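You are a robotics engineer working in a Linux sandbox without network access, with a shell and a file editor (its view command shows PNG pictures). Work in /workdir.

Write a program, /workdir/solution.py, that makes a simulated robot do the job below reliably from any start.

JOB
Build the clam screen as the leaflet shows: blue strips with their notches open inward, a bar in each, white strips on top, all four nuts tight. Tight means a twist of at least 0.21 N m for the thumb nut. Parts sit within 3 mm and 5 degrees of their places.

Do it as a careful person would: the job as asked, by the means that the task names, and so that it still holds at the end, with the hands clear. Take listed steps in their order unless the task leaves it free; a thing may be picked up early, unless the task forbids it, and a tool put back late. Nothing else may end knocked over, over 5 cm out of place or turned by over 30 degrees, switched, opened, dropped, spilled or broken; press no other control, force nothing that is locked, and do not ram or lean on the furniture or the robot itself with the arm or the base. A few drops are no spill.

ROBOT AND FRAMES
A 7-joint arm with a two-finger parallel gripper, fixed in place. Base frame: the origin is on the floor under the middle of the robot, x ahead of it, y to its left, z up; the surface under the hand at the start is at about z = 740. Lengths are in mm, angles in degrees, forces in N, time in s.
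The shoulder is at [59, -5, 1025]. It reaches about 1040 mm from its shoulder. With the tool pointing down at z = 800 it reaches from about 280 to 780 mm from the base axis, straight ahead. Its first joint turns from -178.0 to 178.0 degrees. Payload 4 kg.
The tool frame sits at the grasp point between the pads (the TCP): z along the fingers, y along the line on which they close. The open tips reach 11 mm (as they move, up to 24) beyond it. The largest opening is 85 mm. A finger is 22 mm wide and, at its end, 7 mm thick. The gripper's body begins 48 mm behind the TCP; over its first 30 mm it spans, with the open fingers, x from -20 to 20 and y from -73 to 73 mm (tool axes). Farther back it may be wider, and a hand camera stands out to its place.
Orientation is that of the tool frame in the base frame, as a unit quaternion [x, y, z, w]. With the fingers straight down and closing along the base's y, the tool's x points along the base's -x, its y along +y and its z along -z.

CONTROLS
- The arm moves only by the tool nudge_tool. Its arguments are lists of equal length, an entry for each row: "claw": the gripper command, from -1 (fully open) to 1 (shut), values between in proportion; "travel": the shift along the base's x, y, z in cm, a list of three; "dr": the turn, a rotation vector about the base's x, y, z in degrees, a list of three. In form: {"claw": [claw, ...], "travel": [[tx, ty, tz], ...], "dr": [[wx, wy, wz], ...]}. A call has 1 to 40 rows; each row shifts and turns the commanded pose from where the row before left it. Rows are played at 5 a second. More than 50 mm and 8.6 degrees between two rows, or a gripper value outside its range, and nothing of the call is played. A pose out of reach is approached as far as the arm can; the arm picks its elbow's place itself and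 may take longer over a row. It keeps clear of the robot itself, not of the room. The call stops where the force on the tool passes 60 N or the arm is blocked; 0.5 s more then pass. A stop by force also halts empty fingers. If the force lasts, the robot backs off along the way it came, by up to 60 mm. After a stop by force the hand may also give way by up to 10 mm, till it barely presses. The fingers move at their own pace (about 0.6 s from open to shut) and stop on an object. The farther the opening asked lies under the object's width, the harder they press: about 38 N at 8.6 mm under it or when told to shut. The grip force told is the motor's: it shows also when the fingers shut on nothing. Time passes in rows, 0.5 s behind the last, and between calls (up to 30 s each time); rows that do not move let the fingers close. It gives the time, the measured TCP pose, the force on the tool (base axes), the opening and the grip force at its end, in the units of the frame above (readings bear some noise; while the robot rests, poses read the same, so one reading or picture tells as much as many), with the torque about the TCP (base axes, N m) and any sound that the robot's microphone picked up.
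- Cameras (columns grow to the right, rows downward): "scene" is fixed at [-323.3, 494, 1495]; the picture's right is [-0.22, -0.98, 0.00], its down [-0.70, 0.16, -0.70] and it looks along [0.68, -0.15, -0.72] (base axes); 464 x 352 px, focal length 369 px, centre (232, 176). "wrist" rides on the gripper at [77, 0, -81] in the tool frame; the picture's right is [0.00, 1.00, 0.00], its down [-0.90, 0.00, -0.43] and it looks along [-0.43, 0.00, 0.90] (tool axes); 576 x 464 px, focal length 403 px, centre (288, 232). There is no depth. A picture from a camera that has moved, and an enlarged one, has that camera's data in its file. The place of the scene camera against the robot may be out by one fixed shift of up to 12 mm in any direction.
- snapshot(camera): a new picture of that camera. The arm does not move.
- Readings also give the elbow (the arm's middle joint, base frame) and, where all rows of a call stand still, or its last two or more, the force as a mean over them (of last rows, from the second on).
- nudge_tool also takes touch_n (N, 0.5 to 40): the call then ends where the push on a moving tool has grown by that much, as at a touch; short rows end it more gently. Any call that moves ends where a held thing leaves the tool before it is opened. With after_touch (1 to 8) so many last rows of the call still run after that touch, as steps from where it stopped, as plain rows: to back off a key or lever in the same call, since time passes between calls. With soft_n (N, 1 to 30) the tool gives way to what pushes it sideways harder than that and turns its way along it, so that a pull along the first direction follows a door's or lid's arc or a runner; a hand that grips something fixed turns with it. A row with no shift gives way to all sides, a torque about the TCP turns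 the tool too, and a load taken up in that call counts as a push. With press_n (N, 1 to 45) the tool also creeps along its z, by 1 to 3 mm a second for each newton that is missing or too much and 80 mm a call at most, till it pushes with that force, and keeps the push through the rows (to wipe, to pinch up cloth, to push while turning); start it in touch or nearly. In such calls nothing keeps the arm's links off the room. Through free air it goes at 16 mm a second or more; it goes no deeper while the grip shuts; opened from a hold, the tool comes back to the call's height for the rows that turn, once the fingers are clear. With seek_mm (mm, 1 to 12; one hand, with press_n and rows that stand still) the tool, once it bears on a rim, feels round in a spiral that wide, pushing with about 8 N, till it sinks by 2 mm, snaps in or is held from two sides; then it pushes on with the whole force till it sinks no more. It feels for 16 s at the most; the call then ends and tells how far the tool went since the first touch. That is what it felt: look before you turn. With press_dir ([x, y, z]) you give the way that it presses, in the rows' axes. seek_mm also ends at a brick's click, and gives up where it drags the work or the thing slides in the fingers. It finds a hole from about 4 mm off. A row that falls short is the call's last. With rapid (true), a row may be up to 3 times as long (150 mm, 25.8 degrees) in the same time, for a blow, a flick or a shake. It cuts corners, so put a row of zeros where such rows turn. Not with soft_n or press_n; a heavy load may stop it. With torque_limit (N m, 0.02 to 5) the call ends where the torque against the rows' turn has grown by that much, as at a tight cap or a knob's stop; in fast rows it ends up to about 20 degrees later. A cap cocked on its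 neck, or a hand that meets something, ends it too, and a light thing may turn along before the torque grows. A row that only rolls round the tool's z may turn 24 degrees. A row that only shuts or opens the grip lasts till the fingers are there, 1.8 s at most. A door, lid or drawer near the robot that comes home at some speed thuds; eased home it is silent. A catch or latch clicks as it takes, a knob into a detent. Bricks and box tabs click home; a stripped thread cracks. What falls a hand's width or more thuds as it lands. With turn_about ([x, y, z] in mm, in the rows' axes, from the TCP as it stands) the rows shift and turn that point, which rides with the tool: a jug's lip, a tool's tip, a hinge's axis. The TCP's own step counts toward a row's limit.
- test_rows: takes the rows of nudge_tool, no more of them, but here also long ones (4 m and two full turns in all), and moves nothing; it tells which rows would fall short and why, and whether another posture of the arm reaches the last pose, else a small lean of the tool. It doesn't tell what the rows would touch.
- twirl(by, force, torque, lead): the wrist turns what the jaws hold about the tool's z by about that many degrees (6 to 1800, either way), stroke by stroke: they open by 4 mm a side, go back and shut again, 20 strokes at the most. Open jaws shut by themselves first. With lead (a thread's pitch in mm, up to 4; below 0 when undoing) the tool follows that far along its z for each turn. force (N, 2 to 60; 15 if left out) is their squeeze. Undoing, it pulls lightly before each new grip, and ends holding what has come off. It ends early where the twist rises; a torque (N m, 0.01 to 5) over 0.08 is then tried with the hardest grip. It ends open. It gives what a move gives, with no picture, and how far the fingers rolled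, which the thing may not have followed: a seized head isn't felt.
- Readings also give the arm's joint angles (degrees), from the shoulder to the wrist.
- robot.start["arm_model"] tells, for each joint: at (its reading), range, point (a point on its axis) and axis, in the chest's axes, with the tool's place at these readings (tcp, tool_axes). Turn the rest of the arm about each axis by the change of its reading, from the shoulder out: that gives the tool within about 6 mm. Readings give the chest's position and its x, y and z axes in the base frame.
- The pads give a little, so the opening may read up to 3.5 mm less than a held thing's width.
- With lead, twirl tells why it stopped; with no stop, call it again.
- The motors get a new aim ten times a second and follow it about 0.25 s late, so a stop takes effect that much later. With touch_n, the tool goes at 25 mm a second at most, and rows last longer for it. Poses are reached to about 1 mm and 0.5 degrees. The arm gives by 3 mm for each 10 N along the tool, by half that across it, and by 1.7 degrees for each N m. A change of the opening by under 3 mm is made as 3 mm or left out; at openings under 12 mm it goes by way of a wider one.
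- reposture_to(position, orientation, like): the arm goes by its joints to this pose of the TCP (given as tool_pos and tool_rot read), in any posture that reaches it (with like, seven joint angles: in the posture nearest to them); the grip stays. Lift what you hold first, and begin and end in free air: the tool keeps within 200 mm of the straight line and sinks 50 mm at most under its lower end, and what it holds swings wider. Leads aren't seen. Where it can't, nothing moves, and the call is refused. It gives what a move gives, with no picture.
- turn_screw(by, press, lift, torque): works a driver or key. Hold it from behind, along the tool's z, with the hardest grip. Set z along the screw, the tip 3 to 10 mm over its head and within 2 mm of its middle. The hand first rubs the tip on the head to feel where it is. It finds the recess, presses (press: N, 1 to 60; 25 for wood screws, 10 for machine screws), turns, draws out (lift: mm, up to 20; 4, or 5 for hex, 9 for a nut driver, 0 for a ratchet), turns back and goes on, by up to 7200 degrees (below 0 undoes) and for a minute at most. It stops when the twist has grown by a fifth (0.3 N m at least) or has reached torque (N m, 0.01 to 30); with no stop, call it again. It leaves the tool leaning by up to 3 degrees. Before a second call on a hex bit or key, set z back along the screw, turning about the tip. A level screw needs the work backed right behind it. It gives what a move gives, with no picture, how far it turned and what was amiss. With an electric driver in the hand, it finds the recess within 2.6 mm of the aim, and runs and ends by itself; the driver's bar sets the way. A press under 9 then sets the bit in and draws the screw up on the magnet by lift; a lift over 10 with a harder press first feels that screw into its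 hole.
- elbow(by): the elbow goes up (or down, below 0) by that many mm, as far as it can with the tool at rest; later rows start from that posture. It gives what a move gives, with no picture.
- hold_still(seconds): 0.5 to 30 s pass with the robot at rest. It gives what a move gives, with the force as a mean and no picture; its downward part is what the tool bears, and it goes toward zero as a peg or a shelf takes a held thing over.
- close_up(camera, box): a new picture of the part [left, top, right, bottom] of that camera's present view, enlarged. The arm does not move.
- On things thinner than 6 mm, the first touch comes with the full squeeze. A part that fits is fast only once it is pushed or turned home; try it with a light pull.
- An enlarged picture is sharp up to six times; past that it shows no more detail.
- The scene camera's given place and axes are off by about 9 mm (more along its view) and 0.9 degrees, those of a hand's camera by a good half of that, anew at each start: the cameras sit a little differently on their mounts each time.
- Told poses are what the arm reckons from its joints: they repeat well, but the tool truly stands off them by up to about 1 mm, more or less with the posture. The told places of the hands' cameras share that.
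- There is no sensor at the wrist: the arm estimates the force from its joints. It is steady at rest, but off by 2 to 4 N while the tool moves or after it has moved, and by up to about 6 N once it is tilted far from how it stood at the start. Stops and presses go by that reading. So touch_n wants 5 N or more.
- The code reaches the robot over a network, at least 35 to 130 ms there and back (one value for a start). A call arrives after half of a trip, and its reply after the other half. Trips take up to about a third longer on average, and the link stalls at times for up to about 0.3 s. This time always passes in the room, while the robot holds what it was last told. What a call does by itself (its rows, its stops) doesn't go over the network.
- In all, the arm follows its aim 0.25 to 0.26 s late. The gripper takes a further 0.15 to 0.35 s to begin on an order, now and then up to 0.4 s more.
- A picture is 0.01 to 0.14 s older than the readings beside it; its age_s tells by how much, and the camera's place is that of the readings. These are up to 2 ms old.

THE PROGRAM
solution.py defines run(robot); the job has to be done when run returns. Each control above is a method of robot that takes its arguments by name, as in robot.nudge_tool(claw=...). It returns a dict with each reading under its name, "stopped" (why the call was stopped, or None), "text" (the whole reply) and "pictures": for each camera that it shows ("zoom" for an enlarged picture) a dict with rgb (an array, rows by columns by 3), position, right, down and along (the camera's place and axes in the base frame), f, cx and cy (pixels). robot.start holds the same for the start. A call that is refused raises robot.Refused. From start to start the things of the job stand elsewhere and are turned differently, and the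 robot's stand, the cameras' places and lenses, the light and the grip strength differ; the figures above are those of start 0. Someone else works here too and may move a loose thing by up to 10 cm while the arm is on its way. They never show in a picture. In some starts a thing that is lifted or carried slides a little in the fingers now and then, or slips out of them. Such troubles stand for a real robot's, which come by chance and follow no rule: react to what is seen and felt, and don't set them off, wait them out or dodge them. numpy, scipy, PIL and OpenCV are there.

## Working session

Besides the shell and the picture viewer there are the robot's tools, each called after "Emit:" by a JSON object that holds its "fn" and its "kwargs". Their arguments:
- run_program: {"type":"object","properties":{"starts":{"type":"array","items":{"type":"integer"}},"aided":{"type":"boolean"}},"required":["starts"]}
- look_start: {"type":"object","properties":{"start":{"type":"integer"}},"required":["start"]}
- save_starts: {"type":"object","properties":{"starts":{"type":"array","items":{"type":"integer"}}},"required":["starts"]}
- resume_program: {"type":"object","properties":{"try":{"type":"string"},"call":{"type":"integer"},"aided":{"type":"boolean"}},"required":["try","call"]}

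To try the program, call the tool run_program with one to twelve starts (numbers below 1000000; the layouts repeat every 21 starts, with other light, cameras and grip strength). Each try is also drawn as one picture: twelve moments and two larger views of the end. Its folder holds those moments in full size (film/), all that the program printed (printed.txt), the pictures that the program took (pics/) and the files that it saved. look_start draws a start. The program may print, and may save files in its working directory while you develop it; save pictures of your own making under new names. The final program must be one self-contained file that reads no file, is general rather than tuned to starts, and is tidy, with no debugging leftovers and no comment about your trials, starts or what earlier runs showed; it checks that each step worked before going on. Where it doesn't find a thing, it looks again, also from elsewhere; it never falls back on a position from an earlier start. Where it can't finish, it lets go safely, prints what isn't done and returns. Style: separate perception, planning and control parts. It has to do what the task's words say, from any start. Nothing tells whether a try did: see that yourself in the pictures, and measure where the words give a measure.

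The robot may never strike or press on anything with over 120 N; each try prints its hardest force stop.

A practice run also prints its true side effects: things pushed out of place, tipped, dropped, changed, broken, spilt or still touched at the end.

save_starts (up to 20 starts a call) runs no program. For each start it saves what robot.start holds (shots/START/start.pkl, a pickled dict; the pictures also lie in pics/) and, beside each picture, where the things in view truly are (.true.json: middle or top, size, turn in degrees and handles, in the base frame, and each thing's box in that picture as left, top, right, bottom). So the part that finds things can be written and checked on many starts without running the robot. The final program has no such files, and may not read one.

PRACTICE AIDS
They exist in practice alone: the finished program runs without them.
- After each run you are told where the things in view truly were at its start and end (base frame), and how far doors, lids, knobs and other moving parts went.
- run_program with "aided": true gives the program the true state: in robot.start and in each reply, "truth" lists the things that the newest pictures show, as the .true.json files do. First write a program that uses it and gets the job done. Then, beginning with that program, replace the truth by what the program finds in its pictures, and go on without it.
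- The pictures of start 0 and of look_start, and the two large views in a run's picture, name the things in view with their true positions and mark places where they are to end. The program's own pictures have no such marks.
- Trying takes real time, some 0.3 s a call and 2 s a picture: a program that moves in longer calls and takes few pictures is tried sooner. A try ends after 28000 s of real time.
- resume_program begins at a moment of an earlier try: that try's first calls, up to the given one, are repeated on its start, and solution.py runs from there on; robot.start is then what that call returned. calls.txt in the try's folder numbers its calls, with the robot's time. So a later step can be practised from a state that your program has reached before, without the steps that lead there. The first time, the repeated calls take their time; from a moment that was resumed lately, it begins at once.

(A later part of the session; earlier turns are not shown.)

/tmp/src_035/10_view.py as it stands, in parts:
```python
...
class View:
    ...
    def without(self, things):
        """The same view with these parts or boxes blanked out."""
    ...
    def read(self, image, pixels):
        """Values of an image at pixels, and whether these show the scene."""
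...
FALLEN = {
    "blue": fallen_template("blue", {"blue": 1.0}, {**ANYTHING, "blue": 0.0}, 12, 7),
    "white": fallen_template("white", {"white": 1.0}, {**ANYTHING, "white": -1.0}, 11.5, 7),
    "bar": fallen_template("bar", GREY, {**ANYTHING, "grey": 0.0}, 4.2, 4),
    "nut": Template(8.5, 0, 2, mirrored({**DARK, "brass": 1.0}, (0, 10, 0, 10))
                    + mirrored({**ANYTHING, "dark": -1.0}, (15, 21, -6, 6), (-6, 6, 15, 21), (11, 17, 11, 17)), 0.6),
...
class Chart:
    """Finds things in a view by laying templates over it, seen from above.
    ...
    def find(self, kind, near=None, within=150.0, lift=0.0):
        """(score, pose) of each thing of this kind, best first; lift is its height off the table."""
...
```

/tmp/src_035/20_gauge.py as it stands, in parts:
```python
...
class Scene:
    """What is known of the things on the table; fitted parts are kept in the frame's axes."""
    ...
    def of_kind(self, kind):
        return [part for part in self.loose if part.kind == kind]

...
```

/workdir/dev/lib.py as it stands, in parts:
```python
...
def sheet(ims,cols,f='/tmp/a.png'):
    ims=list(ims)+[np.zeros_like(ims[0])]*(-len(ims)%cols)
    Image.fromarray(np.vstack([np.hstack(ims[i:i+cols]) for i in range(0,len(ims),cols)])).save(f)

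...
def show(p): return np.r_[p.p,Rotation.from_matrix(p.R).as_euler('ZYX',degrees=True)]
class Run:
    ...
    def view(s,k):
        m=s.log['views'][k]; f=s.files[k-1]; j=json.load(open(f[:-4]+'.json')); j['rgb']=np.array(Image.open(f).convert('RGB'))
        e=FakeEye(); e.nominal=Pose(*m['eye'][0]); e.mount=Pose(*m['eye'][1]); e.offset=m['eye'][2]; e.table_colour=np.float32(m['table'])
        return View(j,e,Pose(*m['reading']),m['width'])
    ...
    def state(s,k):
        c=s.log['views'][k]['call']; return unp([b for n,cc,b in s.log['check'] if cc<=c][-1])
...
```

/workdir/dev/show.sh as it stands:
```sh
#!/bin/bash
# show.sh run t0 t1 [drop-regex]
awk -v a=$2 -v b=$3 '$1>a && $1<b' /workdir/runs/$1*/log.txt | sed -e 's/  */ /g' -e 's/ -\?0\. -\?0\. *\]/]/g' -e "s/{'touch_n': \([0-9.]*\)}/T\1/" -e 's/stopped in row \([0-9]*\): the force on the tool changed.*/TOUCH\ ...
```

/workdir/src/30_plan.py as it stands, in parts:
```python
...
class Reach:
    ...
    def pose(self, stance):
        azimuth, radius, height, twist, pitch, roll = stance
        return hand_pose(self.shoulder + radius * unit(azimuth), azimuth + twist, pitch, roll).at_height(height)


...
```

Emit:
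{"fn": "run_program", "kwargs": {"starts": [134,136,137,138], "aided": true}}

```text
start 134: the program ran to its end; ended at 317 s after 210 calls; force stops 0; side effects: none; picture: runs/036_start134/film.png
truly, at the start (base frame, mm): screen frame middle [402.0, 526.0, 769.0], turned -54.0 degrees; steel bar middle [-30.0, 767.0, 750.0], turned -60.0 degrees; steel bar middle [-18.0, 740.0, 750.0], turned -60.0 degrees; steel bar middle [-2.0, 714.0, 750.0], turned -60.0 degrees; steel bar middle [16.0, 690.0, 750.0], turned -60.0 degrees; steel bar middle [31.0, 664.0, 750.0], turned -60.0 degrees; steel bar middle [44.0, 637.0, 750.0], turned -60.0 degrees; steel bar middle [56.0, 609.0, 750.0], turned -60.0 degrees; steel bar middle [72.0, 584.0, 750.0], turned -60.0 degrees; notched strip middle [483.0, 296.0, 748.0], turned 47.0 degrees; clamp strip middle [575.0, 195.0, 745.0], turned -120.0 degrees; notched strip middle [510.0, 254.0, 748.0], turned 44.0 degrees; clamp strip middle [761.0, 213.0, 745.0], turned 37.0 degrees; thumb nut middle [366.0, 305.0, 748.0], turned 74.0 degrees; thumb nut middle [285.0, 401.0, 748.0], turned 76.0 degrees; thumb nut middle [210.0, 414.0, 748.0], turned -39.0 degrees
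truly, at the end (base frame, mm): screen frame middle [388.0, 502.0, 769.0], turned -34.0 degrees; steel bar middle [-30.0, 767.0, 750.0], turned -60.0 degrees; steel bar middle [-18.0, 740.0, 750.0], turned -60.0 degrees; steel bar middle [-2.0, 714.0, 750.0], turned -60.0 degrees; steel bar middle [16.0, 690.0, 750.0], turned -60.0 degrees; steel bar middle [31.0, 664.0, 750.0], turned -60.0 degrees; steel bar middle [44.0, 637.0, 750.0], turned -60.0 degrees; steel bar middle [56.0, 609.0, 750.0], turned -60.0 degrees; steel bar middle [72.0, 584.0, 750.0], turned -60.0 degrees; notched strip middle [340.0, 431.0, 768.0], turned 146.0 degrees; clamp strip middle [575.0, 195.0, 745.0], turned -120.0 degrees; notched strip middle [709.0, 69.0, 748.0], turned 45.0 degrees; clamp strip middle [761.0, 213.0, 745.0], turned 37.0 degrees; thumb nut middle [366.0, 305.0, 748.0], turned 74.0 degrees; thumb nut middle [285.0, 401.0, 748.0], turned 76.0 degrees; thumb nut middle [210.0, 414.0, 748.0], turned -39.0 degrees
Not finished: can't tell which way the notches open. Still to fit: blue, bar, bar, bar, bar, bar, bar, bar, bar, white, white, nut, nut, nut, nut.
troubles: 13

start 136: the program ran to its end; ended at 1052 s after 555 calls; force stops 3, the hardest at 74 N; side effects: none; picture: runs/036_start136/film.png
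truly, at the start (base frame, mm): screen frame middle [389.0, 370.0, 769.0], turned -47.0 degrees; steel bar middle [83.0, 682.0, 750.0], turned -23.0 degrees; steel bar middle [109.0, 668.0, 750.0], turned -23.0 degrees; steel bar middle [137.0, 657.0, 750.0], turned -23.0 degrees; steel bar middle [166.0, 648.0, 750.0], turned -23.0 degrees; steel bar middle [194.0, 637.0, 750.0], turned -23.0 degrees; steel bar middle [220.0, 622.0, 750.0], turned -23.0 degrees; steel bar middle [247.0, 608.0, 750.0], turned -23.0 degrees; steel bar middle [275.0, 597.0, 750.0], turned -23.0 degrees; notched strip middle [499.0, 195.0, 748.0], turned 47.0 degrees; clamp strip middle [572.0, 97.0, 745.0], turned 38.0 degrees; notched strip middle [509.0, 133.0, 748.0], turned 47.0 degrees; clamp strip middle [725.0, 31.0, 745.0], turned 57.0 degrees; thumb nut middle [212.0, 329.0, 748.0], turned -146.0 degrees; thumb nut middle [151.0, 440.0, 748.0], turned 177.0 degrees; thumb nut middle [349.0, 206.0, 748.0], turned 77.0 degrees
truly, at the end (base frame, mm): screen frame middle [392.0, 373.0, 769.0], turned -46.0 degrees; steel bar middle [85.0, 682.0, 750.0], turned -24.0 degrees; steel bar middle [111.0, 667.0, 750.0], turned -24.0 degrees; steel bar middle [309.0, 565.0, 745.0], turned -31.0 degrees; steel bar middle [168.0, 648.0, 750.0], turned -24.0 degrees; steel bar middle [275.0, 591.0, 750.0], turned -23.0 degrees; steel bar middle [222.0, 622.0, 750.0], turned -24.0 degrees; steel bar middle [249.0, 607.0, 750.0], turned -24.0 degrees; steel bar middle [467.0, 295.0, 770.0], turned -46.0 degrees; notched strip middle [331.0, 313.0, 768.0], turned 134.0 degrees; clamp strip middle [570.0, 98.0, 745.0], turned 39.0 degrees; notched strip middle [452.0, 433.0, 768.0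], turned -45.0 degrees; clamp strip middle [725.0, 31.0, 745.0], turned 57.0 degrees; thumb nut middle [212.0, 329.0, 748.0], turned -146.0 degrees; thumb nut middle [151.0, 440.0, 748.0], turned 177.0 degrees; thumb nut middle [349.0, 206.0, 748.0], turned 77.0 degrees
Not finished: the arm fell short of its goal. Still to fit: bar, bar, bar, bar, bar, bar, bar, white, white, nut, nut, nut, nut.
troubles: 18

start 137: the program ran to its end; ended at 752 s after 413 calls; force stops 3, the hardest at 73 N; side effects: none; picture: runs/036_start137/film.png
truly, at the start (base frame, mm): screen frame middle [412.0, 419.0, 769.0], turned -41.0 degrees; steel bar middle [124.0, 764.0, 750.0], turned -42.0 degrees; steel bar middle [144.0, 742.0, 750.0], turned -42.0 degrees; steel bar middle [167.0, 722.0, 750.0], turned -42.0 degrees; steel bar middle [192.0, 705.0, 750.0], turned -42.0 degrees; steel bar middle [214.0, 685.0, 750.0], turned -42.0 degrees; steel bar middle [234.0, 663.0, 750.0], turned -42.0 degrees; steel bar middle [255.0, 641.0, 750.0], turned -42.0 degrees; steel bar middle [278.0, 622.0, 750.0], turned -42.0 degrees; notched strip middle [574.0, 271.0, 748.0], turned 45.0 degrees; clamp strip middle [662.0, 152.0, 745.0], turned 46.0 degrees; notched strip middle [572.0, 183.0, 748.0], turned 50.0 degrees; clamp strip middle [733.0, 85.0, 745.0], turned 45.0 degrees; thumb nut middle [117.0, 564.0, 748.0], turned 89.0 degrees; thumb nut middle [234.0, 378.0, 748.0], turned 150.0 degrees; thumb nut middle [366.0, 227.0, 748.0], turned -167.0 degrees
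truly, at the end (base frame, mm): screen frame middle [417.0, 422.0, 769.0], turned -42.0 degrees; steel bar middle [123.0, 764.0, 750.0], turned -42.0 degrees; steel bar middle [144.0, 742.0, 750.0], turned -42.0 degrees; steel bar middle [167.0, 722.0, 750.0], turned -42.0 degrees; steel bar middle [191.0, 705.0, 750.0], turned -42.0 degrees; steel bar middle [214.0, 685.0, 750.0], turned -42.0 degrees; steel bar middle [234.0, 663.0, 750.0], turned -42.0 degrees; steel bar middle [351.0, 591.0, 779.0], turned -44.0 degrees; steel bar middle [497.0, 349.0, 770.0], turned -42.0 degrees; notched strip middle [474.0, 486.0, 768.0], turned -42.0 degrees; clamp strip middle [662.0, 152.0, 745.0], turned 46.0 degrees; notched strip middle [360.0, 358.0, 768.0], turned 138.0 degrees; clamp strip middle [733.0, 85.0, 745.0], turned 45.0 degrees; thumb nut middle [117.0, 564.0, 748.0], turned 89.0 degrees; thumb nut middle [234.0, 378.0, 748.0], turned 150.0 degrees; thumb nut middle [366.0, 227.0, 748.0], turned -167.0 degrees
Not finished: the arm fell short of its goal. Still to fit: bar, bar, bar, bar, bar, bar, bar, white, white, nut, nut, nut, nut.
troubles: 16

start 138: the program ran to its end; ended at 354 s after 229 calls; force stops 0; side effects: none; picture: runs/036_start138/film.png
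truly, at the start (base frame, mm): screen frame middle [426.0, 282.0, 769.0], turned -40.0 degrees; steel bar middle [147.0, 625.0, 750.0], turned -77.0 degrees; steel bar middle [151.0, 595.0, 750.0], turned -77.0 degrees; steel bar middle [159.0, 566.0, 750.0], turned -77.0 degrees; steel bar middle [169.0, 538.0, 750.0], turned -77.0 degrees; steel bar middle [177.0, 509.0, 750.0], turned -77.0 degrees; steel bar middle [181.0, 479.0, 750.0], turned -77.0 degrees; steel bar middle [186.0, 449.0, 750.0], turned -77.0 degrees; steel bar middle [194.0, 421.0, 750.0], turned -77.0 degrees; notched strip middle [657.0, 171.0, 748.0], turned 46.0 degrees; clamp strip middle [684.0, 73.0, 745.0], turned -126.0 degrees; notched strip middle [778.0, -79.0, 748.0], turned 51.0 degrees; clamp strip middle [713.0, 9.0, 745.0], turned 46.0 degrees; thumb nut middle [183.0, 274.0, 748.0], turned 11.0 degrees; thumb nut middle [515.0, 39.0, 748.0], turned 166.0 degrees; thumb nut middle [263.0, 202.0, 748.0], turned 149.0 degrees
truly, at the end (base frame, mm): screen frame middle [426.0, 282.0, 769.0], turned -40.0 degrees; steel bar middle [147.0, 625.0, 750.0], turned -77.0 degrees; steel bar middle [151.0, 595.0, 750.0], turned -77.0 degrees; steel bar middle [159.0, 566.0, 750.0], turned -77.0 degrees; steel bar middle [169.0, 538.0, 750.0], turned -77.0 degrees; steel bar middle [177.0, 509.0, 750.0], turned -77.0 degrees; steel bar middle [181.0, 479.0, 750.0], turned -77.0 degrees; steel bar middle [186.0, 449.0, 750.0], turned -77.0 degrees; steel bar middle [194.0, 421.0, 750.0], turned -77.0 degrees; notched strip middle [750.0, 241.0, 751.0], turned 38.0 degrees; clamp strip middle [684.0, 73.0, 745.0], turned -126.0 degrees; notched strip middle [372.0, 216.0, 768.0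], turned 140.0 degrees; clamp strip middle [713.0, 9.0, 745.0], turned 46.0 degrees; thumb nut middle [183.0, 274.0, 748.0], turned 11.0 degrees; thumb nut middle [515.0, 39.0, 748.0], turned 166.0 degrees; thumb nut middle [263.0, 202.0, 748.0], turned 149.0 degrees
Not finished: the blue part lies awkwardly. Still to fit: blue, bar, bar, bar, bar, bar, bar, bar, bar, white, white, nut, nut, nut, nut.
troubles: 13
```

```bash
cd /workdir; for s in 134 136 137 138; do echo == $s; grep -h "EXP\|TROUBLE\|= triangulate\|lying_flat\|REFUSED\|? test\|force on the tool passed\|blocked" runs/036_start$s/log.txt | sed 's/  */ /g' | cut -c1-170 | head -24; done
```

```text
== 134
 0.0 c1 ? test would fall short: row 3, 4, 5, 6, 7, 8, 9, 10, 11, 12, 13 (row 3: the arm would meet the robot's body; short by 19.0 mm and 6.0 degrees; another posture of
 0.0 c2 ? test would fall short: row 16 (row 16: the arm would meet the robot's body; short by 16.0 mm and 3.0 degrees; another posture of the arm reaches the last pose)
 0.0 c3 ? test would fall short: row 15 (row 15: the arm would meet the robot's body; short by 34.0 mm and 5.0 degrees; another posture of the arm reaches the last pose)
 0.0 c4 ? test would fall short: row 15 (row 15: the arm would meet the robot's body; short by 8.0 mm and 1.0 degrees; another posture of the arm reaches the last pose)
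 0.0 c5 ? test would fall short: row 16 (row 16: the arm would meet the robot's body; short by 16.0 mm and 3.0 degrees; another posture of the arm reaches the last pose)
 0.0 c6 ? test would fall short: row 15 (row 15: the arm would meet the robot's body; short by 39.0 mm and 6.0 degrees; another posture of the arm reaches the last pose)
 0.0 c7 ? test would fall short: row 14, 15, 16, 17, 18, 19 (row 14: the arm would meet the robot's body; short by 29.0 mm and 4.0 degrees; another posture of the arm rea
 33.5 c39 REFUSED reposture_to it found no way there; nothing moved
 125.8 c82 EXP drop blue 6
 125.8 c82 !! TROUBLE fit pic21 test drop
 143.8 c94 = triangulate [(23, 0.79), (24, 0.73), (25, 0.74)] blue[531.98 300.82 751.93 66.82 -3.44 0. ]w0 [10.03 29.01] truth [(3, [530.0, 299.0, 756.0], 67.0)]
 143.8 c94 = lying_flat pic25 None
 178.4 c113 = triangulate [(26, 0.93), (27, 0.94), (28, 0.88)] blue[707.17 66.55 743.25 45. 0. -0. ]w0 [10.85 10.85] truth [(3, [709.0, 69.0, 748.0], 45.0)]
 178.4 c113 = lying_flat pic28 blue[710.05 68.82 740. 45. 0. 0. ]w0
 222.7 c141 !! TROUBLE wall_side pic35 can't tell which way the notches open
 230.8 c147 !! TROUBLE wall_side pic37 can't tell which way the notches open
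 239.1 c153 !! TROUBLE wall_side pic39 can't tell which way the notches open
 247.4 c159 !! TROUBLE wall_side pic41 can't tell which way the notches open
 255.7 c165 !! TROUBLE wall_side pic43 can't tell which way the notches open
 263.9 c171 !! TROUBLE wall_side pic45 can't tell which way the notches open
 272.2 c177 !! TROUBLE wall_side pic47 can't tell which way the notches open
 280.4 c183 !! TROUBLE wall_side pic49 can't tell which way the notches open
 288.7 c189 !! TROUBLE wall_side pic51 can't tell which way the notches open
 297.0 c195 !! TROUBLE wall_side pic53 can't tell which way the notches open
== 136
 6.2 c2 REFUSED reposture_to it found no way there; nothing moved
 104.7 c66 EXP drop blue 6
 104.7 c66 !! TROUBLE fit pic19 test drop
 118.8 c78 = triangulate [(21, 0.7), (22, 0.66), (23, 0.67)] blue[462.76 225.91 771.2 75.11 4.36 0. ]w0 [50.79 26.77] truth [(18, [468.0, 243.0, 780.0], 75.0)]
 118.8 c78 = lying_flat pic23 None
 150.8 c97 = triangulate [(24, 0.89), (25, 0.78), (26, 0.85)] blue[706.13 156.03 738.13 45.29 0.34 0. ]w0 [6.67 4.79] truth [(4, [703.0, 153.0, 748.0], 45.0)]
 150.8 c97 = lying_flat pic26 blue[703.13 155.28 740. 45.63 0. 0. ]w0
 208.7 c124 !! TROUBLE seat_strip pic34 the strip didn't pass over both studs
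 235.0 c141 = triangulate [(36, 0.75), (37, 0.83), (38, 0.88)] blue[517.21 177.4 738.29 45.09 0.36 0. ]w0 [6.87 4.9 ] truth [(33, [541.0, 200.0, 748.0], 45.0)]
 235.0 c141 = lying_flat pic38 None
 268.1 c161 = triangulate [(39, 0.86), (40, 0.81), (41, 0.87)] blue[691.11 277.81 736.92 30.12 0. 0. ]w0 [4.52 4.52] truth [(3, [689.0, 276.0, 748.0], 30.0)]
 268.1 c161 = lying_flat pic41 blue[687.75 279.04 740. 30.25 0. 0. ]w0
 421.4 c258 !! TROUBLE find pic71 a blue part lies askew
 470.2 c271 = triangulate [(73, 0.81), (74, 0.68), (75, 0.87)] blue[685.6 274.29 736.67 30.07 0.12 0. ]w0 [4.59 3.95] truth [(4, [689.0, 276.0, 748.0], 30.0)]
 470.2 c271 = lying_flat pic75 blue[688.04 278.16 740. 30.5 0. 0. ]w0
 489.5 c282 EXP drop blue 4
 489.5 c282 !! TROUBLE fit pic77 test drop
 507.0 c297 = triangulate [(79, 0.74), (80, 0.77), (81, 0.91)] blue[657.7 297.33 738.11 22.74 0.38 0. ]w0 [6.76 4.67] truth [(4, [654.0, 295.0, 748.0], 22.0)]
 507.0 c297 = lying_flat pic81 blue[653.73 295.03 740. 22.38 0. 0. ]w0
 568.5 c336 EXP drop bar 7
 568.5 c336 !! TROUBLE fit pic89 test drop
 589.2 c348 = triangulate [(91, 0.8), (92, 0.69), (93, 0.77)] bar[309.99 568. 741.14 58.23 0.2 0. ]w0 [6.46 5.82] truth [(3, [309.0, 565.0, 745.0], -31.0)]
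 589.2 c348 = lying_flat pic93 bar[311.01 562.86 740. 58.87 0. 0. ]w0
 627.9 c377 EXP drop bar 5
== 137
 6.0 c2 REFUSED reposture_to it found no way there; nothing moved
 101.9 c65 EXP drop blue 6
 101.9 c65 !! TROUBLE fit pic19 test drop
 116.7 c77 = triangulate [(21, 0.92), (22, 0.77), (23, 0.77)] blue[538.83 295.12 774.5 73.91 -11.71 0. ]w0 [ 9.88 73.99] truth [(1, [539.0, 294.0, 782.0], 74.0)]
 116.7 c77 = lying_flat pic23 None
 141.7 c88 REFUSED reposture_to it found no way there; nothing moved
 153.7 c95 REFUSED reposture_to it found no way there; nothing moved
 153.7 c96 = triangulate [(24, 0.92), (25, 0.87), (26, 0.87)] blue[ 59.53 500.34 738.8 135.04 0.12 -0. ]w0 [6.72 6.07] truth [(1, [60.0, 501.0, 748.0], 135.0)]
 153.7 c96 = lying_flat pic26 blue[ 60.07 501.04 740. 135. 0. 0. ]w0
 210.5 c131 EXP drop blue 4
 210.5 c131 !! TROUBLE fit pic34 test drop
 226.6 c142 REFUSED reposture_to it found no way there; nothing moved
 226.6 c143 = triangulate [(36, 0.92), (37, 0.88), (38, 0.86)] blue[ 78.35 500.47 738.28 126.04 -0.12 0. ]w0 [5.56 6.2 ] truth [(3, [81.0, 499.0, 748.0], 126.0)]
 226.6 c143 = lying_flat pic38 blue[ 80.57 498.87 740. 126. 0. 0. ]w0
 290.3 c180 EXP drop bar 7
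 290.3 c180 !! TROUBLE fit pic46 test drop
 314.7 c193 = triangulate [(48, 0.83), (49, 0.83), (50, 0.84)] bar[426.28 465.03 763.19 41.15 -13.4 0. ]w0 [ 6.85 49.26] truth [(1, [427.0, 465.0, 766.0], -19.0)]
 314.7 c193 = lying_flat pic50 None
 352.7 c212 = triangulate [(51, 0.87), (52, 0.88), (53, 0.88)] bar[640. 299.26 741.22 30.1 0.18 0. ]w0 [6.51 5.93] truth [(1, [641.0, 300.0, 745.0], -60.0)]
 352.7 c212 = lying_flat pic53 bar[639.24 301.46 740. 30.12 0. 0. ]w0
 389.6 c241 EXP drop bar 5
 389.6 c241 !! TROUBLE fit pic59 test drop
 405.8 c253 = triangulate [(61, 0.61), (62, 0.63), (63, 0.64)] bar[409.79 530.16 722.25 138.8 1.28 0. ]w0 [-10.71 -14.79] truth [(75, [468.0, 483.0, 768.0], -41.0)]
 405.8 c253 = lying_flat pic63 None
== 138
 6.0 c2 REFUSED reposture_to it found no way there; nothing moved
 102.8 c65 EXP drop blue 6
 102.8 c65 !! TROUBLE fit pic19 test drop
 117.3 c77 = triangulate [(21, 0.71), (22, 0.8), (23, 0.92)] blue[616.95 195.59 743.07 64.34 0.04 0. ]w0 [10.77 10.57] truth [(1, [618.0, 195.0, 751.0], 64.0)]
 117.3 c77 = lying_flat pic23 blue[617.48 195.11 740. 64.38 0. 0. ]w0
 185.7 c114 !! TROUBLE part pic33 the blue strip's hole is not in sight
 199.6 c123 !! TROUBLE part pic36 the blue strip's hole is not in sight
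 209.1 c129 !! TROUBLE wall_side pic38 can't tell which way the notches open
 214.9 c135 !! TROUBLE wall_side pic40 can't tell which way the notches open
 221.4 c141 !! TROUBLE wall_side pic42 can't tell which way the notches open
 228.3 c147 !! TROUBLE wall_side pic44 can't tell which way the notches open
 235.1 c153 !! TROUBLE wall_side pic46 can't tell which way the notches open
 241.0 c159 !! TROUBLE wall_side pic48 can't tell which way the notches open
 247.3 c165 !! TROUBLE fetch pic50 the blue part lies awkwardly
 261.7 c177 = triangulate [(52, 0.68), (53, 0.81), (54, 0.91)] blue[616.29 195.73 743.07 64.53 -0.07 0. ]w0 [10.47 10.87] truth [(2, [618.0, 195.0, 751.0], 64.0)]
 261.7 c177 = lying_flat pic54 blue[616.63 195.66 740. 64.25 0. 0. ]w0
 294.0 c195 = triangulate [(55, 0.83), (56, 0.78), (57, 0.92)] blue[671.32 199.26 743.13 44.78 0.06 0. ]w0 [10.89 10.58] truth [(2, [673.0, 199.0, 751.0], 45.0)]
 294.0 c195 = lying_flat pic57 blue[671.36 198.4 740. 44.75 0. 0. ]w0
 301.6 c199 !! TROUBLE grab pic57 missed the fallen blue part
 322.9 c213 = triangulate [(59, 0.73), (60, 0.73), (61, 0.92)] blue[749.48 241.34 741.28 38.2 -0.84 0. ]w0 [ 6.56 11.2 ] truth [(1, [750.0, 241.0, 751.0], 38.0)]
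 322.9 c213 = lying_flat pic61 blue[750.92 241.67 740. 37.88 0. 0. ]w0
 340.3 c220 !! TROUBLE part pic63 the blue strip's hole is not in sight
 350.8 c226 !! TROUBLE fetch pic65 the blue part lies awkwardly
```

```bash
cd /workdir && W=175 dev/show.sh 036_start137 386 470 | cut -c1-175 | head -60; grep -h "TROUBLE" runs/036_start137/log.txt | sed 's/  */ /g' | tail -12 | cut -c1-170
```

```text
 386.5 . nudge 5 [266.3, 654.3, 790.9] F [0.6, 0.0, -2.1] w 9.9 
 388.2 . nudge 6 [389.4, 553.2, 845.4] F [-0.1, 1.3, 0.1] w 24.0 
 389.6 . nudge 1 [389.6, 553.4, 844.7] F [0.1, 1.2, -0.1] w 0.0 
 389.6 EXP drop bar 5
 389.6 !! TROUBLE fit pic59 test drop
 392.3 . nudge 10 [375.4, 376.6, 1080.1] F [-0.9, 0.7, -1.5] w 85.1 
 392.3 = frame pic60 [409.73 419.09 740. 138.68]
 392.3 > retrieve 
 395.9 . nudge 14 [417.6, 503.1, 1044.6] F [0.3, 1.4, -0.1] w 85.1 
 400.6 . nudge 13 [401.4, 525.2, 936.0] F [1.7, -0.3, -0.1] w 85.1 
 405.8 . nudge 22 [373.6, 508.8, 934.1] F [-0.2, 0.6, -0.8] w 85.1 
 405.8 = triangulate [(61, 0.61), (62, 0.63), (63, 0.64)] bar[409.79 530.16 722.25 138.8 1.28 0. ]w0 [-10.71 -14.79] truth [(75, [468.0, 483.0, 768.0], -41.0)]
 405.8 = lying_flat pic63 None
 405.8 > grab bar[409.79 530.16 722.25 138.8 1.28 0. ]w0 [419.03 522.08 746.23 138.8 1.28 180. ] 24 
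 415.3 . nudge 14 [421.4, 525.4, 792.7] F [-2.9, -5.8, 28.9] w 28.2 
 415.3 !! TROUBLE grab pic63 the arm fell short of its goal
 419.4 . nudge 17 [370.1, 375.8, 1008.8] F [-0.2, 1.4, -1.1] w 84.8 
 421.9 . repos 0 {'position': [370.1, 375.8, 1008.8], 'like': [50.77648473196904, 15.685317537618927, 0.0, 93.10756462097247, -0.6698200592097997, 56.219025539937505, -2.45070
 421.9 = frame pic64 [410.7 420.27 740. 138.63]
 421.9 > retrieve 
 424.2 . nudge 7 [370.6, 476.9, 1160.1] F [-0.5, -1.4, -0.7] w 84.8 
 427.4 . nudge 8 [404.4, 527.9, 950.0] F [0.5, 0.7, 1.1] w 84.8 
 432.8 . nudge 23 [340.3, 501.8, 991.9] F [0.6, 1.5, -0.4] w 84.8 
 432.8 = triangulate [(65, 0.63), (66, 0.62), (67, 0.65)] bar[408.41 530.9 720.93 138.72 -0.06 0. ]w0 [-14.17 -13.98] truth [(76, [468.0, 483.0, 768.0], -41.0)]
 432.8 = lying_flat pic67 None
 432.8 > grab bar[408.41 530.9 720.93 138.72 -0.06 0. ]w0 [398.8 539.34 744.64 -41.28 0.06 180. ] 24 
 447.6 . nudge 37 [401.9, 542.3, 791.8] F [-2.4, -4.7, 30.8] w 29.1 
 447.6 !! TROUBLE grab pic67 the arm fell short of its goal
 451.2 . nudge 15 [361.1, 388.8, 1116.2] F [0.1, -0.7, 0.1] w 84.8 
 452.1 . repos 0 {'position': [361.1, 388.8, 1116.2], 'like': [55.55740089306292, 14.620424595256422, 0.0, 74.3657365770815, -5.679305167460439, 77.11230399635285, -22.4758211
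 452.1 = frame pic68 [410.29 419.08 740. 138.57]
 452.1 > retrieve 
 453.9 . nudge 5 [363.6, 482.4, 1111.7] F [0.3, 0.3, -0.3] w 84.8 
 457.4 . nudge 9 [386.0, 395.8, 962.8] F [0.7, 1.2, 0.0] w 84.8 
 461.9 . nudge 18 [337.6, 333.9, 963.1] F [-0.2, 2.1, 0.8] w 84.8 
 461.9 = triangulate [(69, 0.64), (70, 0.61), (71, 0.57)] bar[379.48 332.08 719.79 139.48 -4.14 0. ]w0 [-21.83 -8.62] truth [(34, [354.0, 354.0, 768.0], 139.0)]
 461.9 = lying_flat pic71 None
 461.9 > grab bar[379.48 332.08 719.79 139.48 -4.14 0. ]w0 [409.92 306.06 740.65 -40.52 4.14 180. ] 24 
 415.3 c255 !! TROUBLE grab pic63 the arm fell short of its goal
 447.6 c270 !! TROUBLE grab pic67 the arm fell short of its goal
 475.7 c285 !! TROUBLE grab pic71 the arm was stopped: stopped in row 35: the force on the tool passed its limit at 60 N (the readings are from after the stop); the comma
 500.8 c299 !! TROUBLE grab pic75 the arm fell short of its goal
 531.8 c314 !! TROUBLE grab pic79 the arm fell short of its goal
 561.0 c329 !! TROUBLE grab pic83 the part slipped out of the fingers
 613.2 c345 !! TROUBLE grab pic87 the arm was stopped: stopped in row 13: the force on the tool passed its limit at 73 N (the readings are from after the stop); the comma
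 658.1 c361 !! TROUBLE grab pic91 the part slipped out of the fingers
 690.4 c376 !! TROUBLE grab pic95 the arm was stopped: stopped in row 13: the force on the tool passed its limit at 60 N (the readings are from after the stop); the comma
 717.8 c390 !! TROUBLE grab pic99 the arm fell short of its goal
 748.0 c405 !! TROUBLE grab pic103 the arm fell short of its goal
 749.0 c407 !! TROUBLE withdraw pic103 the part slipped out of the fingers
```

```bash
cd /workdir && cat dev/lib.py | head -70; grep -h "EXP\|TROUBLE\|= triangulate\|lying_flat" runs/036_start136/log.txt | sed 's/  */ /g' | awk '$1>620' | cut -c1-170
```

```text
import glob,pickle,sys,time,numpy as np
np.set_printoptions(suppress=True,linewidth=200,precision=2)
exec(''.join(open(f).read() for f in sorted(glob.glob('/workdir/src/*.py'))))
from PIL import Image,ImageDraw
class FakeEye:
    def __init__(s):
        s.nominal=Pose((77,0,-80.9),euler('xyz',-25.5,0,90)); s.mount=s.nominal; s.offset=np.zeros(3); s.slack=10; s.table_colour=np.array([95,150,100.])
KIND={'screen frame':'frame','steel bar':'bar','notched strip':'blue','clamp strip':'white','thumb nut':'nut'}
def truths(L):
    T=[]
    for l in L:
        for t in (l.get('truth') or l['o'].get('truth') or []):
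            k=KIND.get(t['name']); c=np.array(t['centre'])
            if k and not any(k==a and span(c,b)<5 for a,b,_ in T): T.append((k,c,t['yaw']+(90 if k=='bar' else 0)))
    return T
def outline(view,kind,pose,im,col):
    if kind=='leaflet': P=[(0,-212,0),(0,212,0),(157,212,267),(157,-212,267)]
    else:
        a,b,h=(332,200,20) if kind=='frame' else SIZE[kind]; P=[(-a/2,-b/2,h),(a/2,-b/2,h),(a/2,b/2,h),(-a/2,b/2,h)]
    cv2.polylines(im,[(view.project(pose(P))*16).astype(np.int32)],True,col,1,cv2.LINE_AA,4)

TRACES=[]
_Trace=Trace
class Trace(_Trace):
    def __init__(s,view,tone,pose,edges,reach,least=0.1):
        super().__init__(view,tone,pose,edges,reach,least); s.pose,s.edges=pose,edges; TRACES[:]=[s]
def overlay(v,z=1):
    im=cv2.resize(v.rgb.astype(np.uint8),None,fx=z,fy=z,interpolation=cv2.INTER_CUBIC)
    cs,_=cv2.findContours(cv2.resize(v.clear,None,fx=z,fy=z,interpolation=cv2.INTER_NEAREST),cv2.RETR_LIST,cv2.CHAIN_APPROX_SIMPLE); cv2.drawContours(im,cs,-1,(255,0,255),1)
    for tr in TRACES:
        for p in tr.view.project(tr.pose(tr.edges[:,0])): cv2.circle(im,tuple(((p+.5)*z-.5).clip(-1e4,1e4).round().astype(int).tolist()),1,(255,0,0),-1)
        for p in tr.pixels: cv2.circle(im,tuple(((p+.5)*z-.5).round().astype(int).tolist()),1,(255,255,0),-1)
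    TRACES.clear()
    return im
def sheet(ims,cols,f='/tmp/a.png'):
    ims=list(ims)+[np.zeros_like(ims[0])]*(-len(ims)%cols)
    Image.fromarray(np.vstack([np.hstack(ims[i:i+cols]) for i in range(0,len(ims),cols)])).save(f)

import json,io
class _U(pickle.Unpickler):
    def find_class(s,m,n): return globals()[n] if n in ('Pose','Part','Grasp') else super().find_class(m,n)
def unp(b): return _U(io.BytesIO(b)).load()
def show(p): return np.r_[p.p,Rotation.from_matrix(p.R).as_euler('ZYX',degrees=True)]
class Run:
    def __init__(s,d):
        s.d=glob.glob(f'/workdir/runs/{d}*')[0]; s.log=pickle.load(open(s.d+'/log.pkl','rb')); s.files=[f for f in sorted(glob.glob(s.d+'/pics/*wrist.png'),key=lambda f:int(f.split('/')[-1].split('_')[0])) if not f.split('/')[-1].startswith('000')]
        s.files=s.files[len(s.files)-len(s.log['views']):]
    def view(s,k):
        m=s.log['views'][k]; f=s.files[k-1]; j=json.load(open(f[:-4]+'.json')); j['rgb']=np.array(Image.open(f).convert('RGB'))
        e=FakeEye(); e.nominal=Pose(*m['eye'][0]); e.mount=Pose(*m['eye'][1]); e.offset=m['eye'][2]; e.table_colour=np.float32(m['table'])
        return View(j,e,Pose(*m['reading']),m['width'])
    def calls(s,k=None): return [(n,i,unp(b)) for n,i,b in s.log['rec'] if k is None or i==k]
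    def state(s,k):
        c=s.log['views'][k]['call']; return unp([b for n,cc,b in s.log['check'] if cc<=c][-1])
def plot(sc,frames=(),marks=()):
    im=np.full((800,800,3),255,np.uint8); P=lambda p:np.c_[(p[:,0]+200)*.55,800-(p[:,1]+300)*.55].astype(np.int32)
    for p in P(SURROUNDINGS[sc.bare]): cv2.circle(im,tuple(p.tolist()),1,(0,190,0),-1)
    for p in sc.loose: cv2.polylines(im,[cv2.convexHull(P(p.outline()))],True,(0,0,0))
    for f in (sc.frame,*frames): cv2.polylines(im,[cv2.convexHull(P(f(lattice((-166,166),(-100,100),0))))],True,(0,0,255))
    for r in (340,690,760): cv2.polylines(im,[P(r*unit(np.arange(-50,101.))+(59,-5,0))],False,(255,0,255))
    for m in marks: cv2.circle(im,tuple(P(m[None])[0].tolist()),3,(255,0,0),-1)
    return im
 627.9 c377 EXP drop bar 5
 627.9 c377 !! TROUBLE fit pic99 test drop
 644.9 c389 = triangulate [(101, 0.65), (102, 0.63), (103, 0.61)] bar[405.1 476.72 720.68 133.67 -1.37 0. ]w0 [-16.51 -12.13] truth [(64, [450.0, 431.0, 768.0], -46.0)]
 644.9 c389 = lying_flat pic103 None
 654.2 c391 !! TROUBLE grab pic103 the arm fell short of its goal
 667.5 c403 = triangulate [(105, 0.63), (106, 0.63), (107, 0.63)] bar[276.17 367.83 720.29 133.81 -0.16 0. ]w0 [-14.96 -14.46] truth [(75, [212.0, 329.0, 748.0], -146.0)]
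 667.5 c403 = lying_flat pic107 None
 676.2 c405 !! TROUBLE grab pic107 the arm fell short of its goal
 694.4 c419 = triangulate [(109, 0.65), (110, 0.65), (111, 0.61)] bar[271.47 372.86 717.84 133.88 -0.25 0. ]w0 [-17.56 -16.77] truth [(74, [212.0, 329.0, 748.0], -146.0)]
 694.4 c419 = lying_flat pic111 None
 708.6 c421 !! TROUBLE grab pic111 the arm fell short of its goal
 728.1 c435 = triangulate [(113, 0.6), (114, 0.58), (115, 0.6)] bar[361.56 276.9 718.48 136.18 -2.8 0. ]w0 [-21.01 -12.05] truth [(49, [328.0, 312.0, 780.0], 133.0)]
 728.1 c435 = lying_flat pic115 None
 741.5 c437 !! TROUBLE grab pic115 the arm was stopped: stopped in row 36: the force on the tool passed its limit at 74 N (the readings are from after the stop); the comm
 763.2 c451 = triangulate [(117, 0.63), (118, 0.62), (119, 0.63)] bar[385.25 257.39 720.21 133.86 -0.95 0. ]w0 [-16.3 -13.28] truth [(63, [349.0, 206.0, 748.0], 77.0)]
 763.2 c451 = lying_flat pic119 None
 772.1 c453 !! TROUBLE grab pic119 the arm was stopped: stopped in row 10: the force on the tool passed its limit at 60 N (the readings are from after the stop); the comm
 816.0 c467 = triangulate [(121, 0.61), (122, 0.62), (123, 0.63)] bar[384.42 258.1 721.98 134.04 -0.59 0. ]w0 [-13.96 -12.09] truth [(63, [349.0, 206.0, 748.0], 77.0)]
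 816.0 c467 = lying_flat pic123 None
 825.9 c469 !! TROUBLE grab pic123 the arm was stopped: stopped in row 11: the force on the tool passed its limit at 66 N (the readings are from after the stop); the comm
 844.5 c481 = triangulate [(125, 0.62), (126, 0.63), (127, 0.59)] bar[389.84 267.08 752.34 133.99 -0.74 0. ]w0 [16.16 18.51] truth [(73, [349.0, 206.0, 748.0], 77.0)]
 844.5 c481 = lying_flat pic127 None
 855.7 c485 !! TROUBLE grab pic127 missed the fallen bar part
 887.9 c500 = triangulate [(129, 0.66), (130, 0.63), (131, 0.61)] bar[513.66 370.5 717.26 134.9 -0.09 0. ]w0 [-17.88 -17.6 ] truth [(87, [468.0, 296.0, 770.0], -46.0)]
 887.9 c500 = lying_flat pic131 None
 897.9 c502 !! TROUBLE grab pic131 the arm fell short of its goal
 930.5 c516 = triangulate [(133, 0.64), (134, 0.64), (135, 0.63)] bar[380.56 261.67 720.14 134.32 -0.88 0. ]w0 [-16.27 -13.45] truth [(64, [349.0, 206.0, 748.0], 77.0)]
 930.5 c516 = lying_flat pic135 None
 940.0 c518 !! TROUBLE grab pic135 the arm fell short of its goal
 981.6 c532 = triangulate [(137, 0.63), (138, 0.63), (139, 0.63)] bar[509.13 373.69 716.21 134.55 1.16 0. ]w0 [-16.93 -20.64] truth [(82, [451.0, 432.0, 768.0], -46.0)]
 981.6 c532 = lying_flat pic139 None
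 998.1 c534 !! TROUBLE grab pic139 the part slipped out of the fingers
 1037.2 c548 = triangulate [(141, 0.64), (142, 0.65), (143, 0.63)] bar[409.75 480.81 716.68 133.45 2.64 0. ]w0 [-14.11 -22.55] truth [(65, [452.0, 432.0, 768.0], -46.0)]
 1037.2 c548 = lying_flat pic143 None
 1046.5 c550 !! TROUBLE grab pic143 the arm fell short of its goal
 1050.3 c552 !! TROUBLE withdraw pic143 the arm fell short of its goal
```

```bash
cd /workdir && cat > /tmp/t.py <<'EOF'
exec(open('dev/lib.py').read())
ims=[]
for run,k in (('036_start137',61),('036_start136',101),('036_start134',35),('036_start138',38)):
    r=Run(run); v=r.view(k); ims.append(v.rgb.astype(np.uint8))
sheet(ims,2)
EOF
python3 /tmp/t.py
```

```text
(no output)
```

View /tmp/a.png

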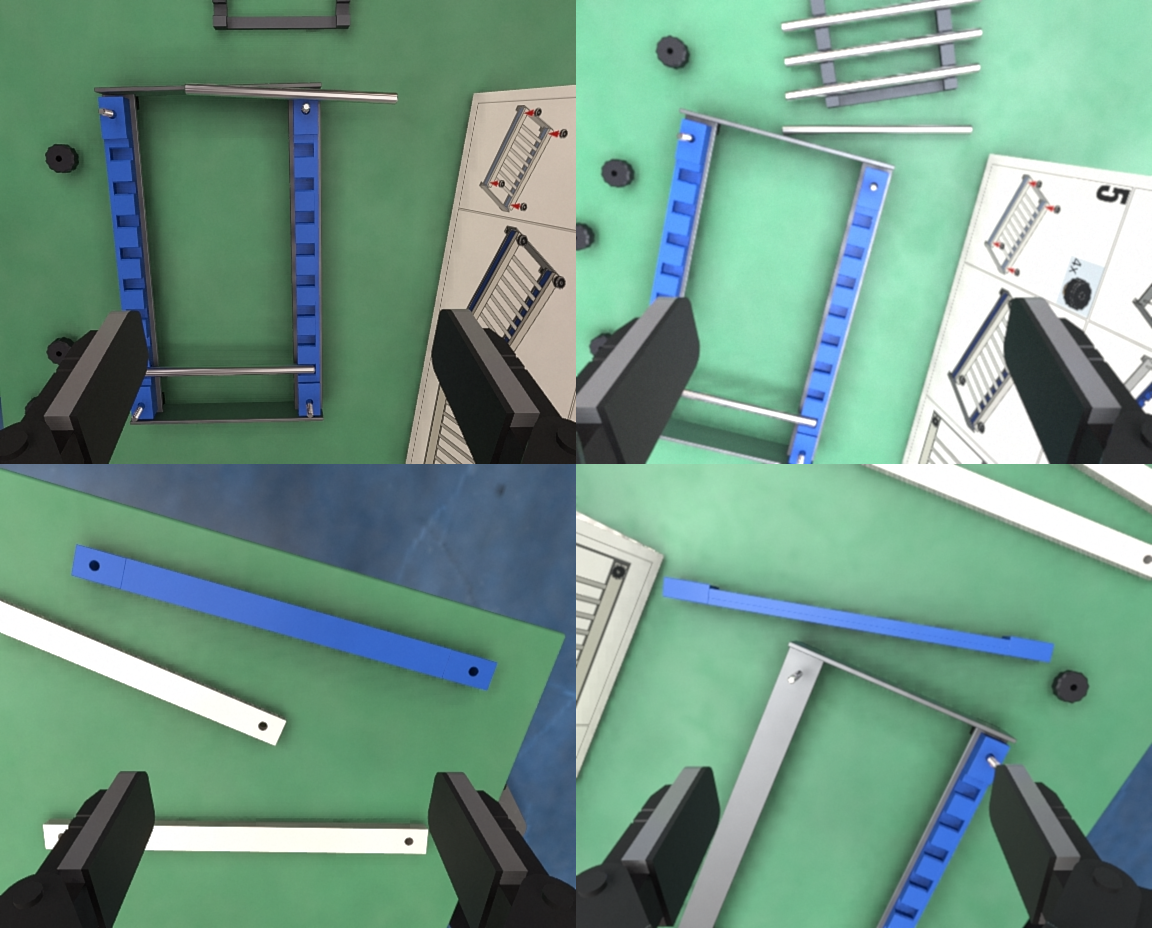

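```bash
cd /workdir && W=165 dev/show.sh 036_start136 150 330 "nudge\|repos" | cut -c1-165 | head -40; cat > /tmp/t.py <<'EOF'
exec(open('dev/lib.py').read())
r=Run('036_start136')
sheet([cv2.resize(r.view(k).rgb.astype(np.uint8),None,fx=.7,fy=.7) for k in (34,36,42,43,44,45)],3)
EOF
python3 /tmp/t.py
```

```text
 150.8 = triangulate [(24, 0.89), (25, 0.78), (26, 0.85)] blue[706.13 156.03 738.13 45.29 0.34 0. ]w0 [6.67 4.79] truth [(4, [703.0, 153.0, 748.0], 45.0)]
 150.8 = lying_flat pic26 blue[703.13 155.28 740. 45.63]w0
 150.8 > fetch blue[ 0. 85. 20. 0.]w1 
 153.4 = wall_side pic27 1
 153.4 > close_on pick[77.34 0. 24.97][-0.] o40 
 157.6 = part pic28 [509.38 132.47 739.65 47.11]
 162.1 > line_up 
 166.1 = part pic29 [349.03 354.94 806.23 133.15 -1.25 0.1 ]
 166.1 grip [77.47 0.14 27.05] [ 0.3 -1.02 0.04]
 166.1 = frame pic29 [395.62 363.53 740. 133.14]
 166.1 > seat_strip 
 166.1 > hover 61.50 
 167.9 = underside pic29 61.86
 167.9 = underside pic29 61.86
 169.8 = part pic30 [334.39 306.81 796.3 133.42 -0.26 0.01]
 169.8 grip [77.48 0.25 26.48] [ 0.09 -0.97 0.04]
 178.3 = underside pic30 56.36
 178.3 = underside pic30 56.36
 179.6 = part pic31 [333.56 305.96 795.3 133.59 -0.62 0.03]
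 179.6 grip [77.68 0.2 26.59] [-0.12 -1.63 0.05]
 188.0 = underside pic31 55.30
 188.0 = underside pic31 55.30
 189.3 = part pic32 [333.9 306.66 795.29 133.63 -0.69 0.02]
 189.3 grip [77.68 0.19 26.37] [-0.14 -1.73 0.08]
 197.7 = underside pic32 55.32
 197.7 = underside pic32 55.32
 199.0 = part pic33 [333.38 306.52 795.71 133.61 -0.52 -0.02]
 199.0 grip [77.61 0.18 25.98] [-0.15 -1.56 0.12]
 207.4 = underside pic33 55.75
 207.4 = underside pic33 55.75
 208.7 = part pic34 [333.8 306.38 795.52 133.6 -0.52 -0.05]
 208.7 grip [77.62 0.18 25.99] [-0.12 -1.43 0.14]
 208.7 = work_down pic34 False
 208.7 !! TROUBLE seat_strip pic34 the strip didn't pass over both studs
 212.6 = frame pic35 [388.31 371.46 740. 133.5]
 212.6 > set_down [388.31 371.46 740. 133.5] 
 212.6 = free_spot pic35 [540. 200. 740. 45.]
 219.7 > retrieve 
 235.0 = triangulate [(36, 0.75), (37, 0.83), (38, 0.88)] blue[517.21 177.4 738.29 45.09 0.36 0. ]w0 [6.87 4.9 ] truth [(33, [541.0, 200.0, 748.0], 45.0)]
 235.0 = lying_flat pic38 None
```

View /tmp/a.png

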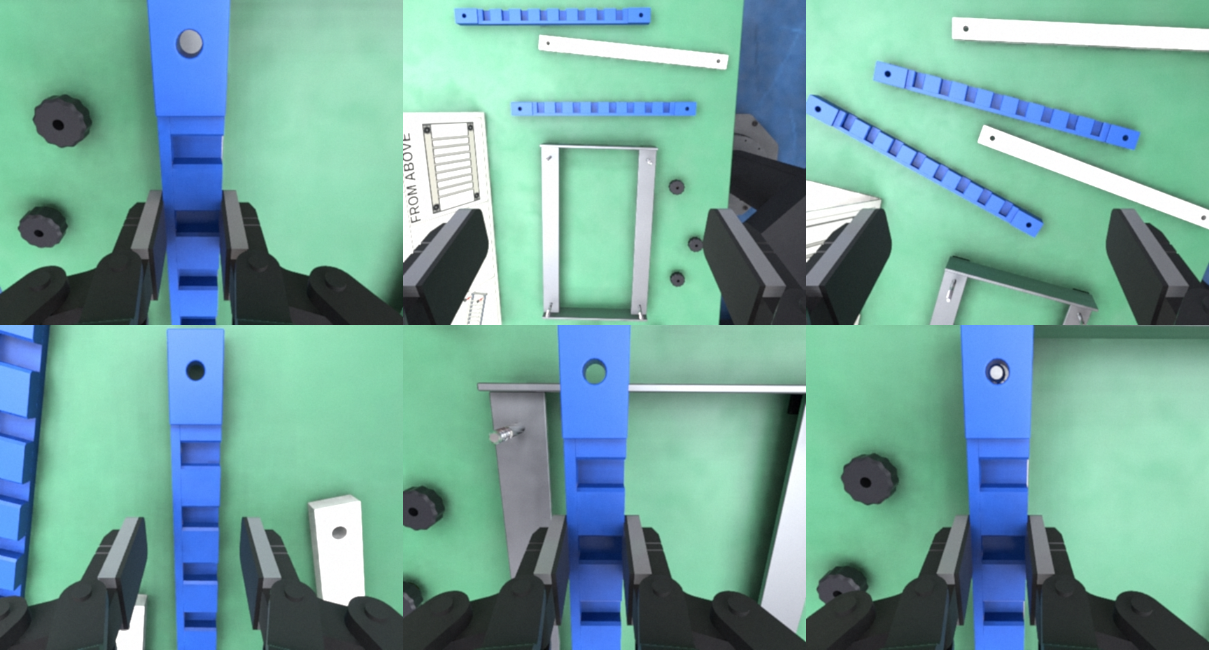

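```bash
cd /workdir && grep -h "= frame \|spot_frame\|= stranger_in" runs/036_start136/log.txt | sed 's/  */ /g' | awk '$1<240' | cut -c1-120; W=140 dev/show.sh 036_start136 330 480 "nudge\|repos" | head -20; cat > /tmp/t.py <<'EOF'
exec(open('dev/lib.py').read())
r=Run('036_start136')
for k in (36,):
    st=r.state(k); sc=Scene(); sc.__dict__.update(st['scene']); v=r.view(k)
    print([(p.kind,p.pose.p.round()) for p in sc.loose if p.kind=='blue'])
    for lift in (0,18,36): print(lift,[(round(s,2),show(p)[:4]) for s,p in Chart(v.without(sc.of_kind('blue')),sc.inset,FALLEN).find('blue',np.array([540,200,740.]),170,lift)])
ims=[cv2.resize(r.view(k).rgb.astype(np.uint8),None,fx=.7,fy=.7) for k in (20,29,48)]
sheet(ims,3)
EOF
python3 /tmp/t.py
```

```text
 37.8 c36 > spot_frame 
 104.7 c66 > spot_frame 
 107.1 c69 = frame pic20 [395.99 363.87 740. 133.52 0. 0. ]
 109.9 c72 = stranger_in pic21 blue[463.91 220.54 740. 75.38 0. 0. ]w0
 113.5 c75 = stranger_in pic22 blue[468.48 234.59 776. 72.5 0. 0. ]w0
 118.8 c78 = stranger_in pic23 blue[462.1 237.29 776. 77.5 0. 0. ]w0
 141.1 c91 = stranger_in pic24 blue[705.03 156.44 740. 45.38 0. 0. ]w0
 144.0 c94 = stranger_in pic25 blue[702.38 151.66 740. 45.25 0. 0. ]w0
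 150.8 c97 = stranger_in pic26 blue[695.84 173.76 776. 45.5 0. 0. ]w0
 166.1 c109 = frame pic29 [395.62 363.53 740. 133.14 0. 0. ]
 208.7 c124 > spot_frame 
 212.6 c127 = frame pic35 [388.31 371.46 740. 133.5 0. 0. ]
 225.7 c135 = stranger_in pic36 blue[517.2 177.2 740. 45.13 0. 0. ]w0
 228.8 c138 = stranger_in pic37 blue[540.71 185.86 758. 44.88 0. 0. ]w0
 235.0 c141 = stranger_in pic38 blue[533.46 208.31 758. 45.25 0. 0. ]w0
 345.6 > survey 14 
 421.4 !! TROUBLE find pic71 a blue part lies askew
 454.9 = frame pic72 [388.7 372.23 740. 133.75]
 454.9 > retrieve 
 470.2 = triangulate [(73, 0.81), (74, 0.68), (75, 0.87)] blue[685.6 274.29 736.67 30.07 0.12 0. ]w0 [4.59 3.95] truth [(4, [689.0, 276.0, 7
 470.2 = lying_flat pic75 blue[688.04 278.16 740. 30.5]w0
 470.2 > fetch blue[ 0. -85. 20. 0.]w-1 
 477.9 = wall_side pic76 1
 477.9 > close_on pick[73.78 0. 24.31][-0. 14. 0.] o40 
[('blue', array([703., 155., 740.]))]
0 [(0.75, array([517.2 , 177.2 , 740.  ,  45.13])), (0.57, array([704.4 , 159.34, 740.  ,  45.  ]))]
18 [(0.72, array([536.64, 196.99, 758.  ,  45.13])), (0.59, array([701.4 , 161.29, 758.  ,  45.  ]))]
36 [(0.7, array([534.17, 194.87, 776.  ,  45.25])), (0.59, array([693.8, 160.4, 776. ,  46. ]))]
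```

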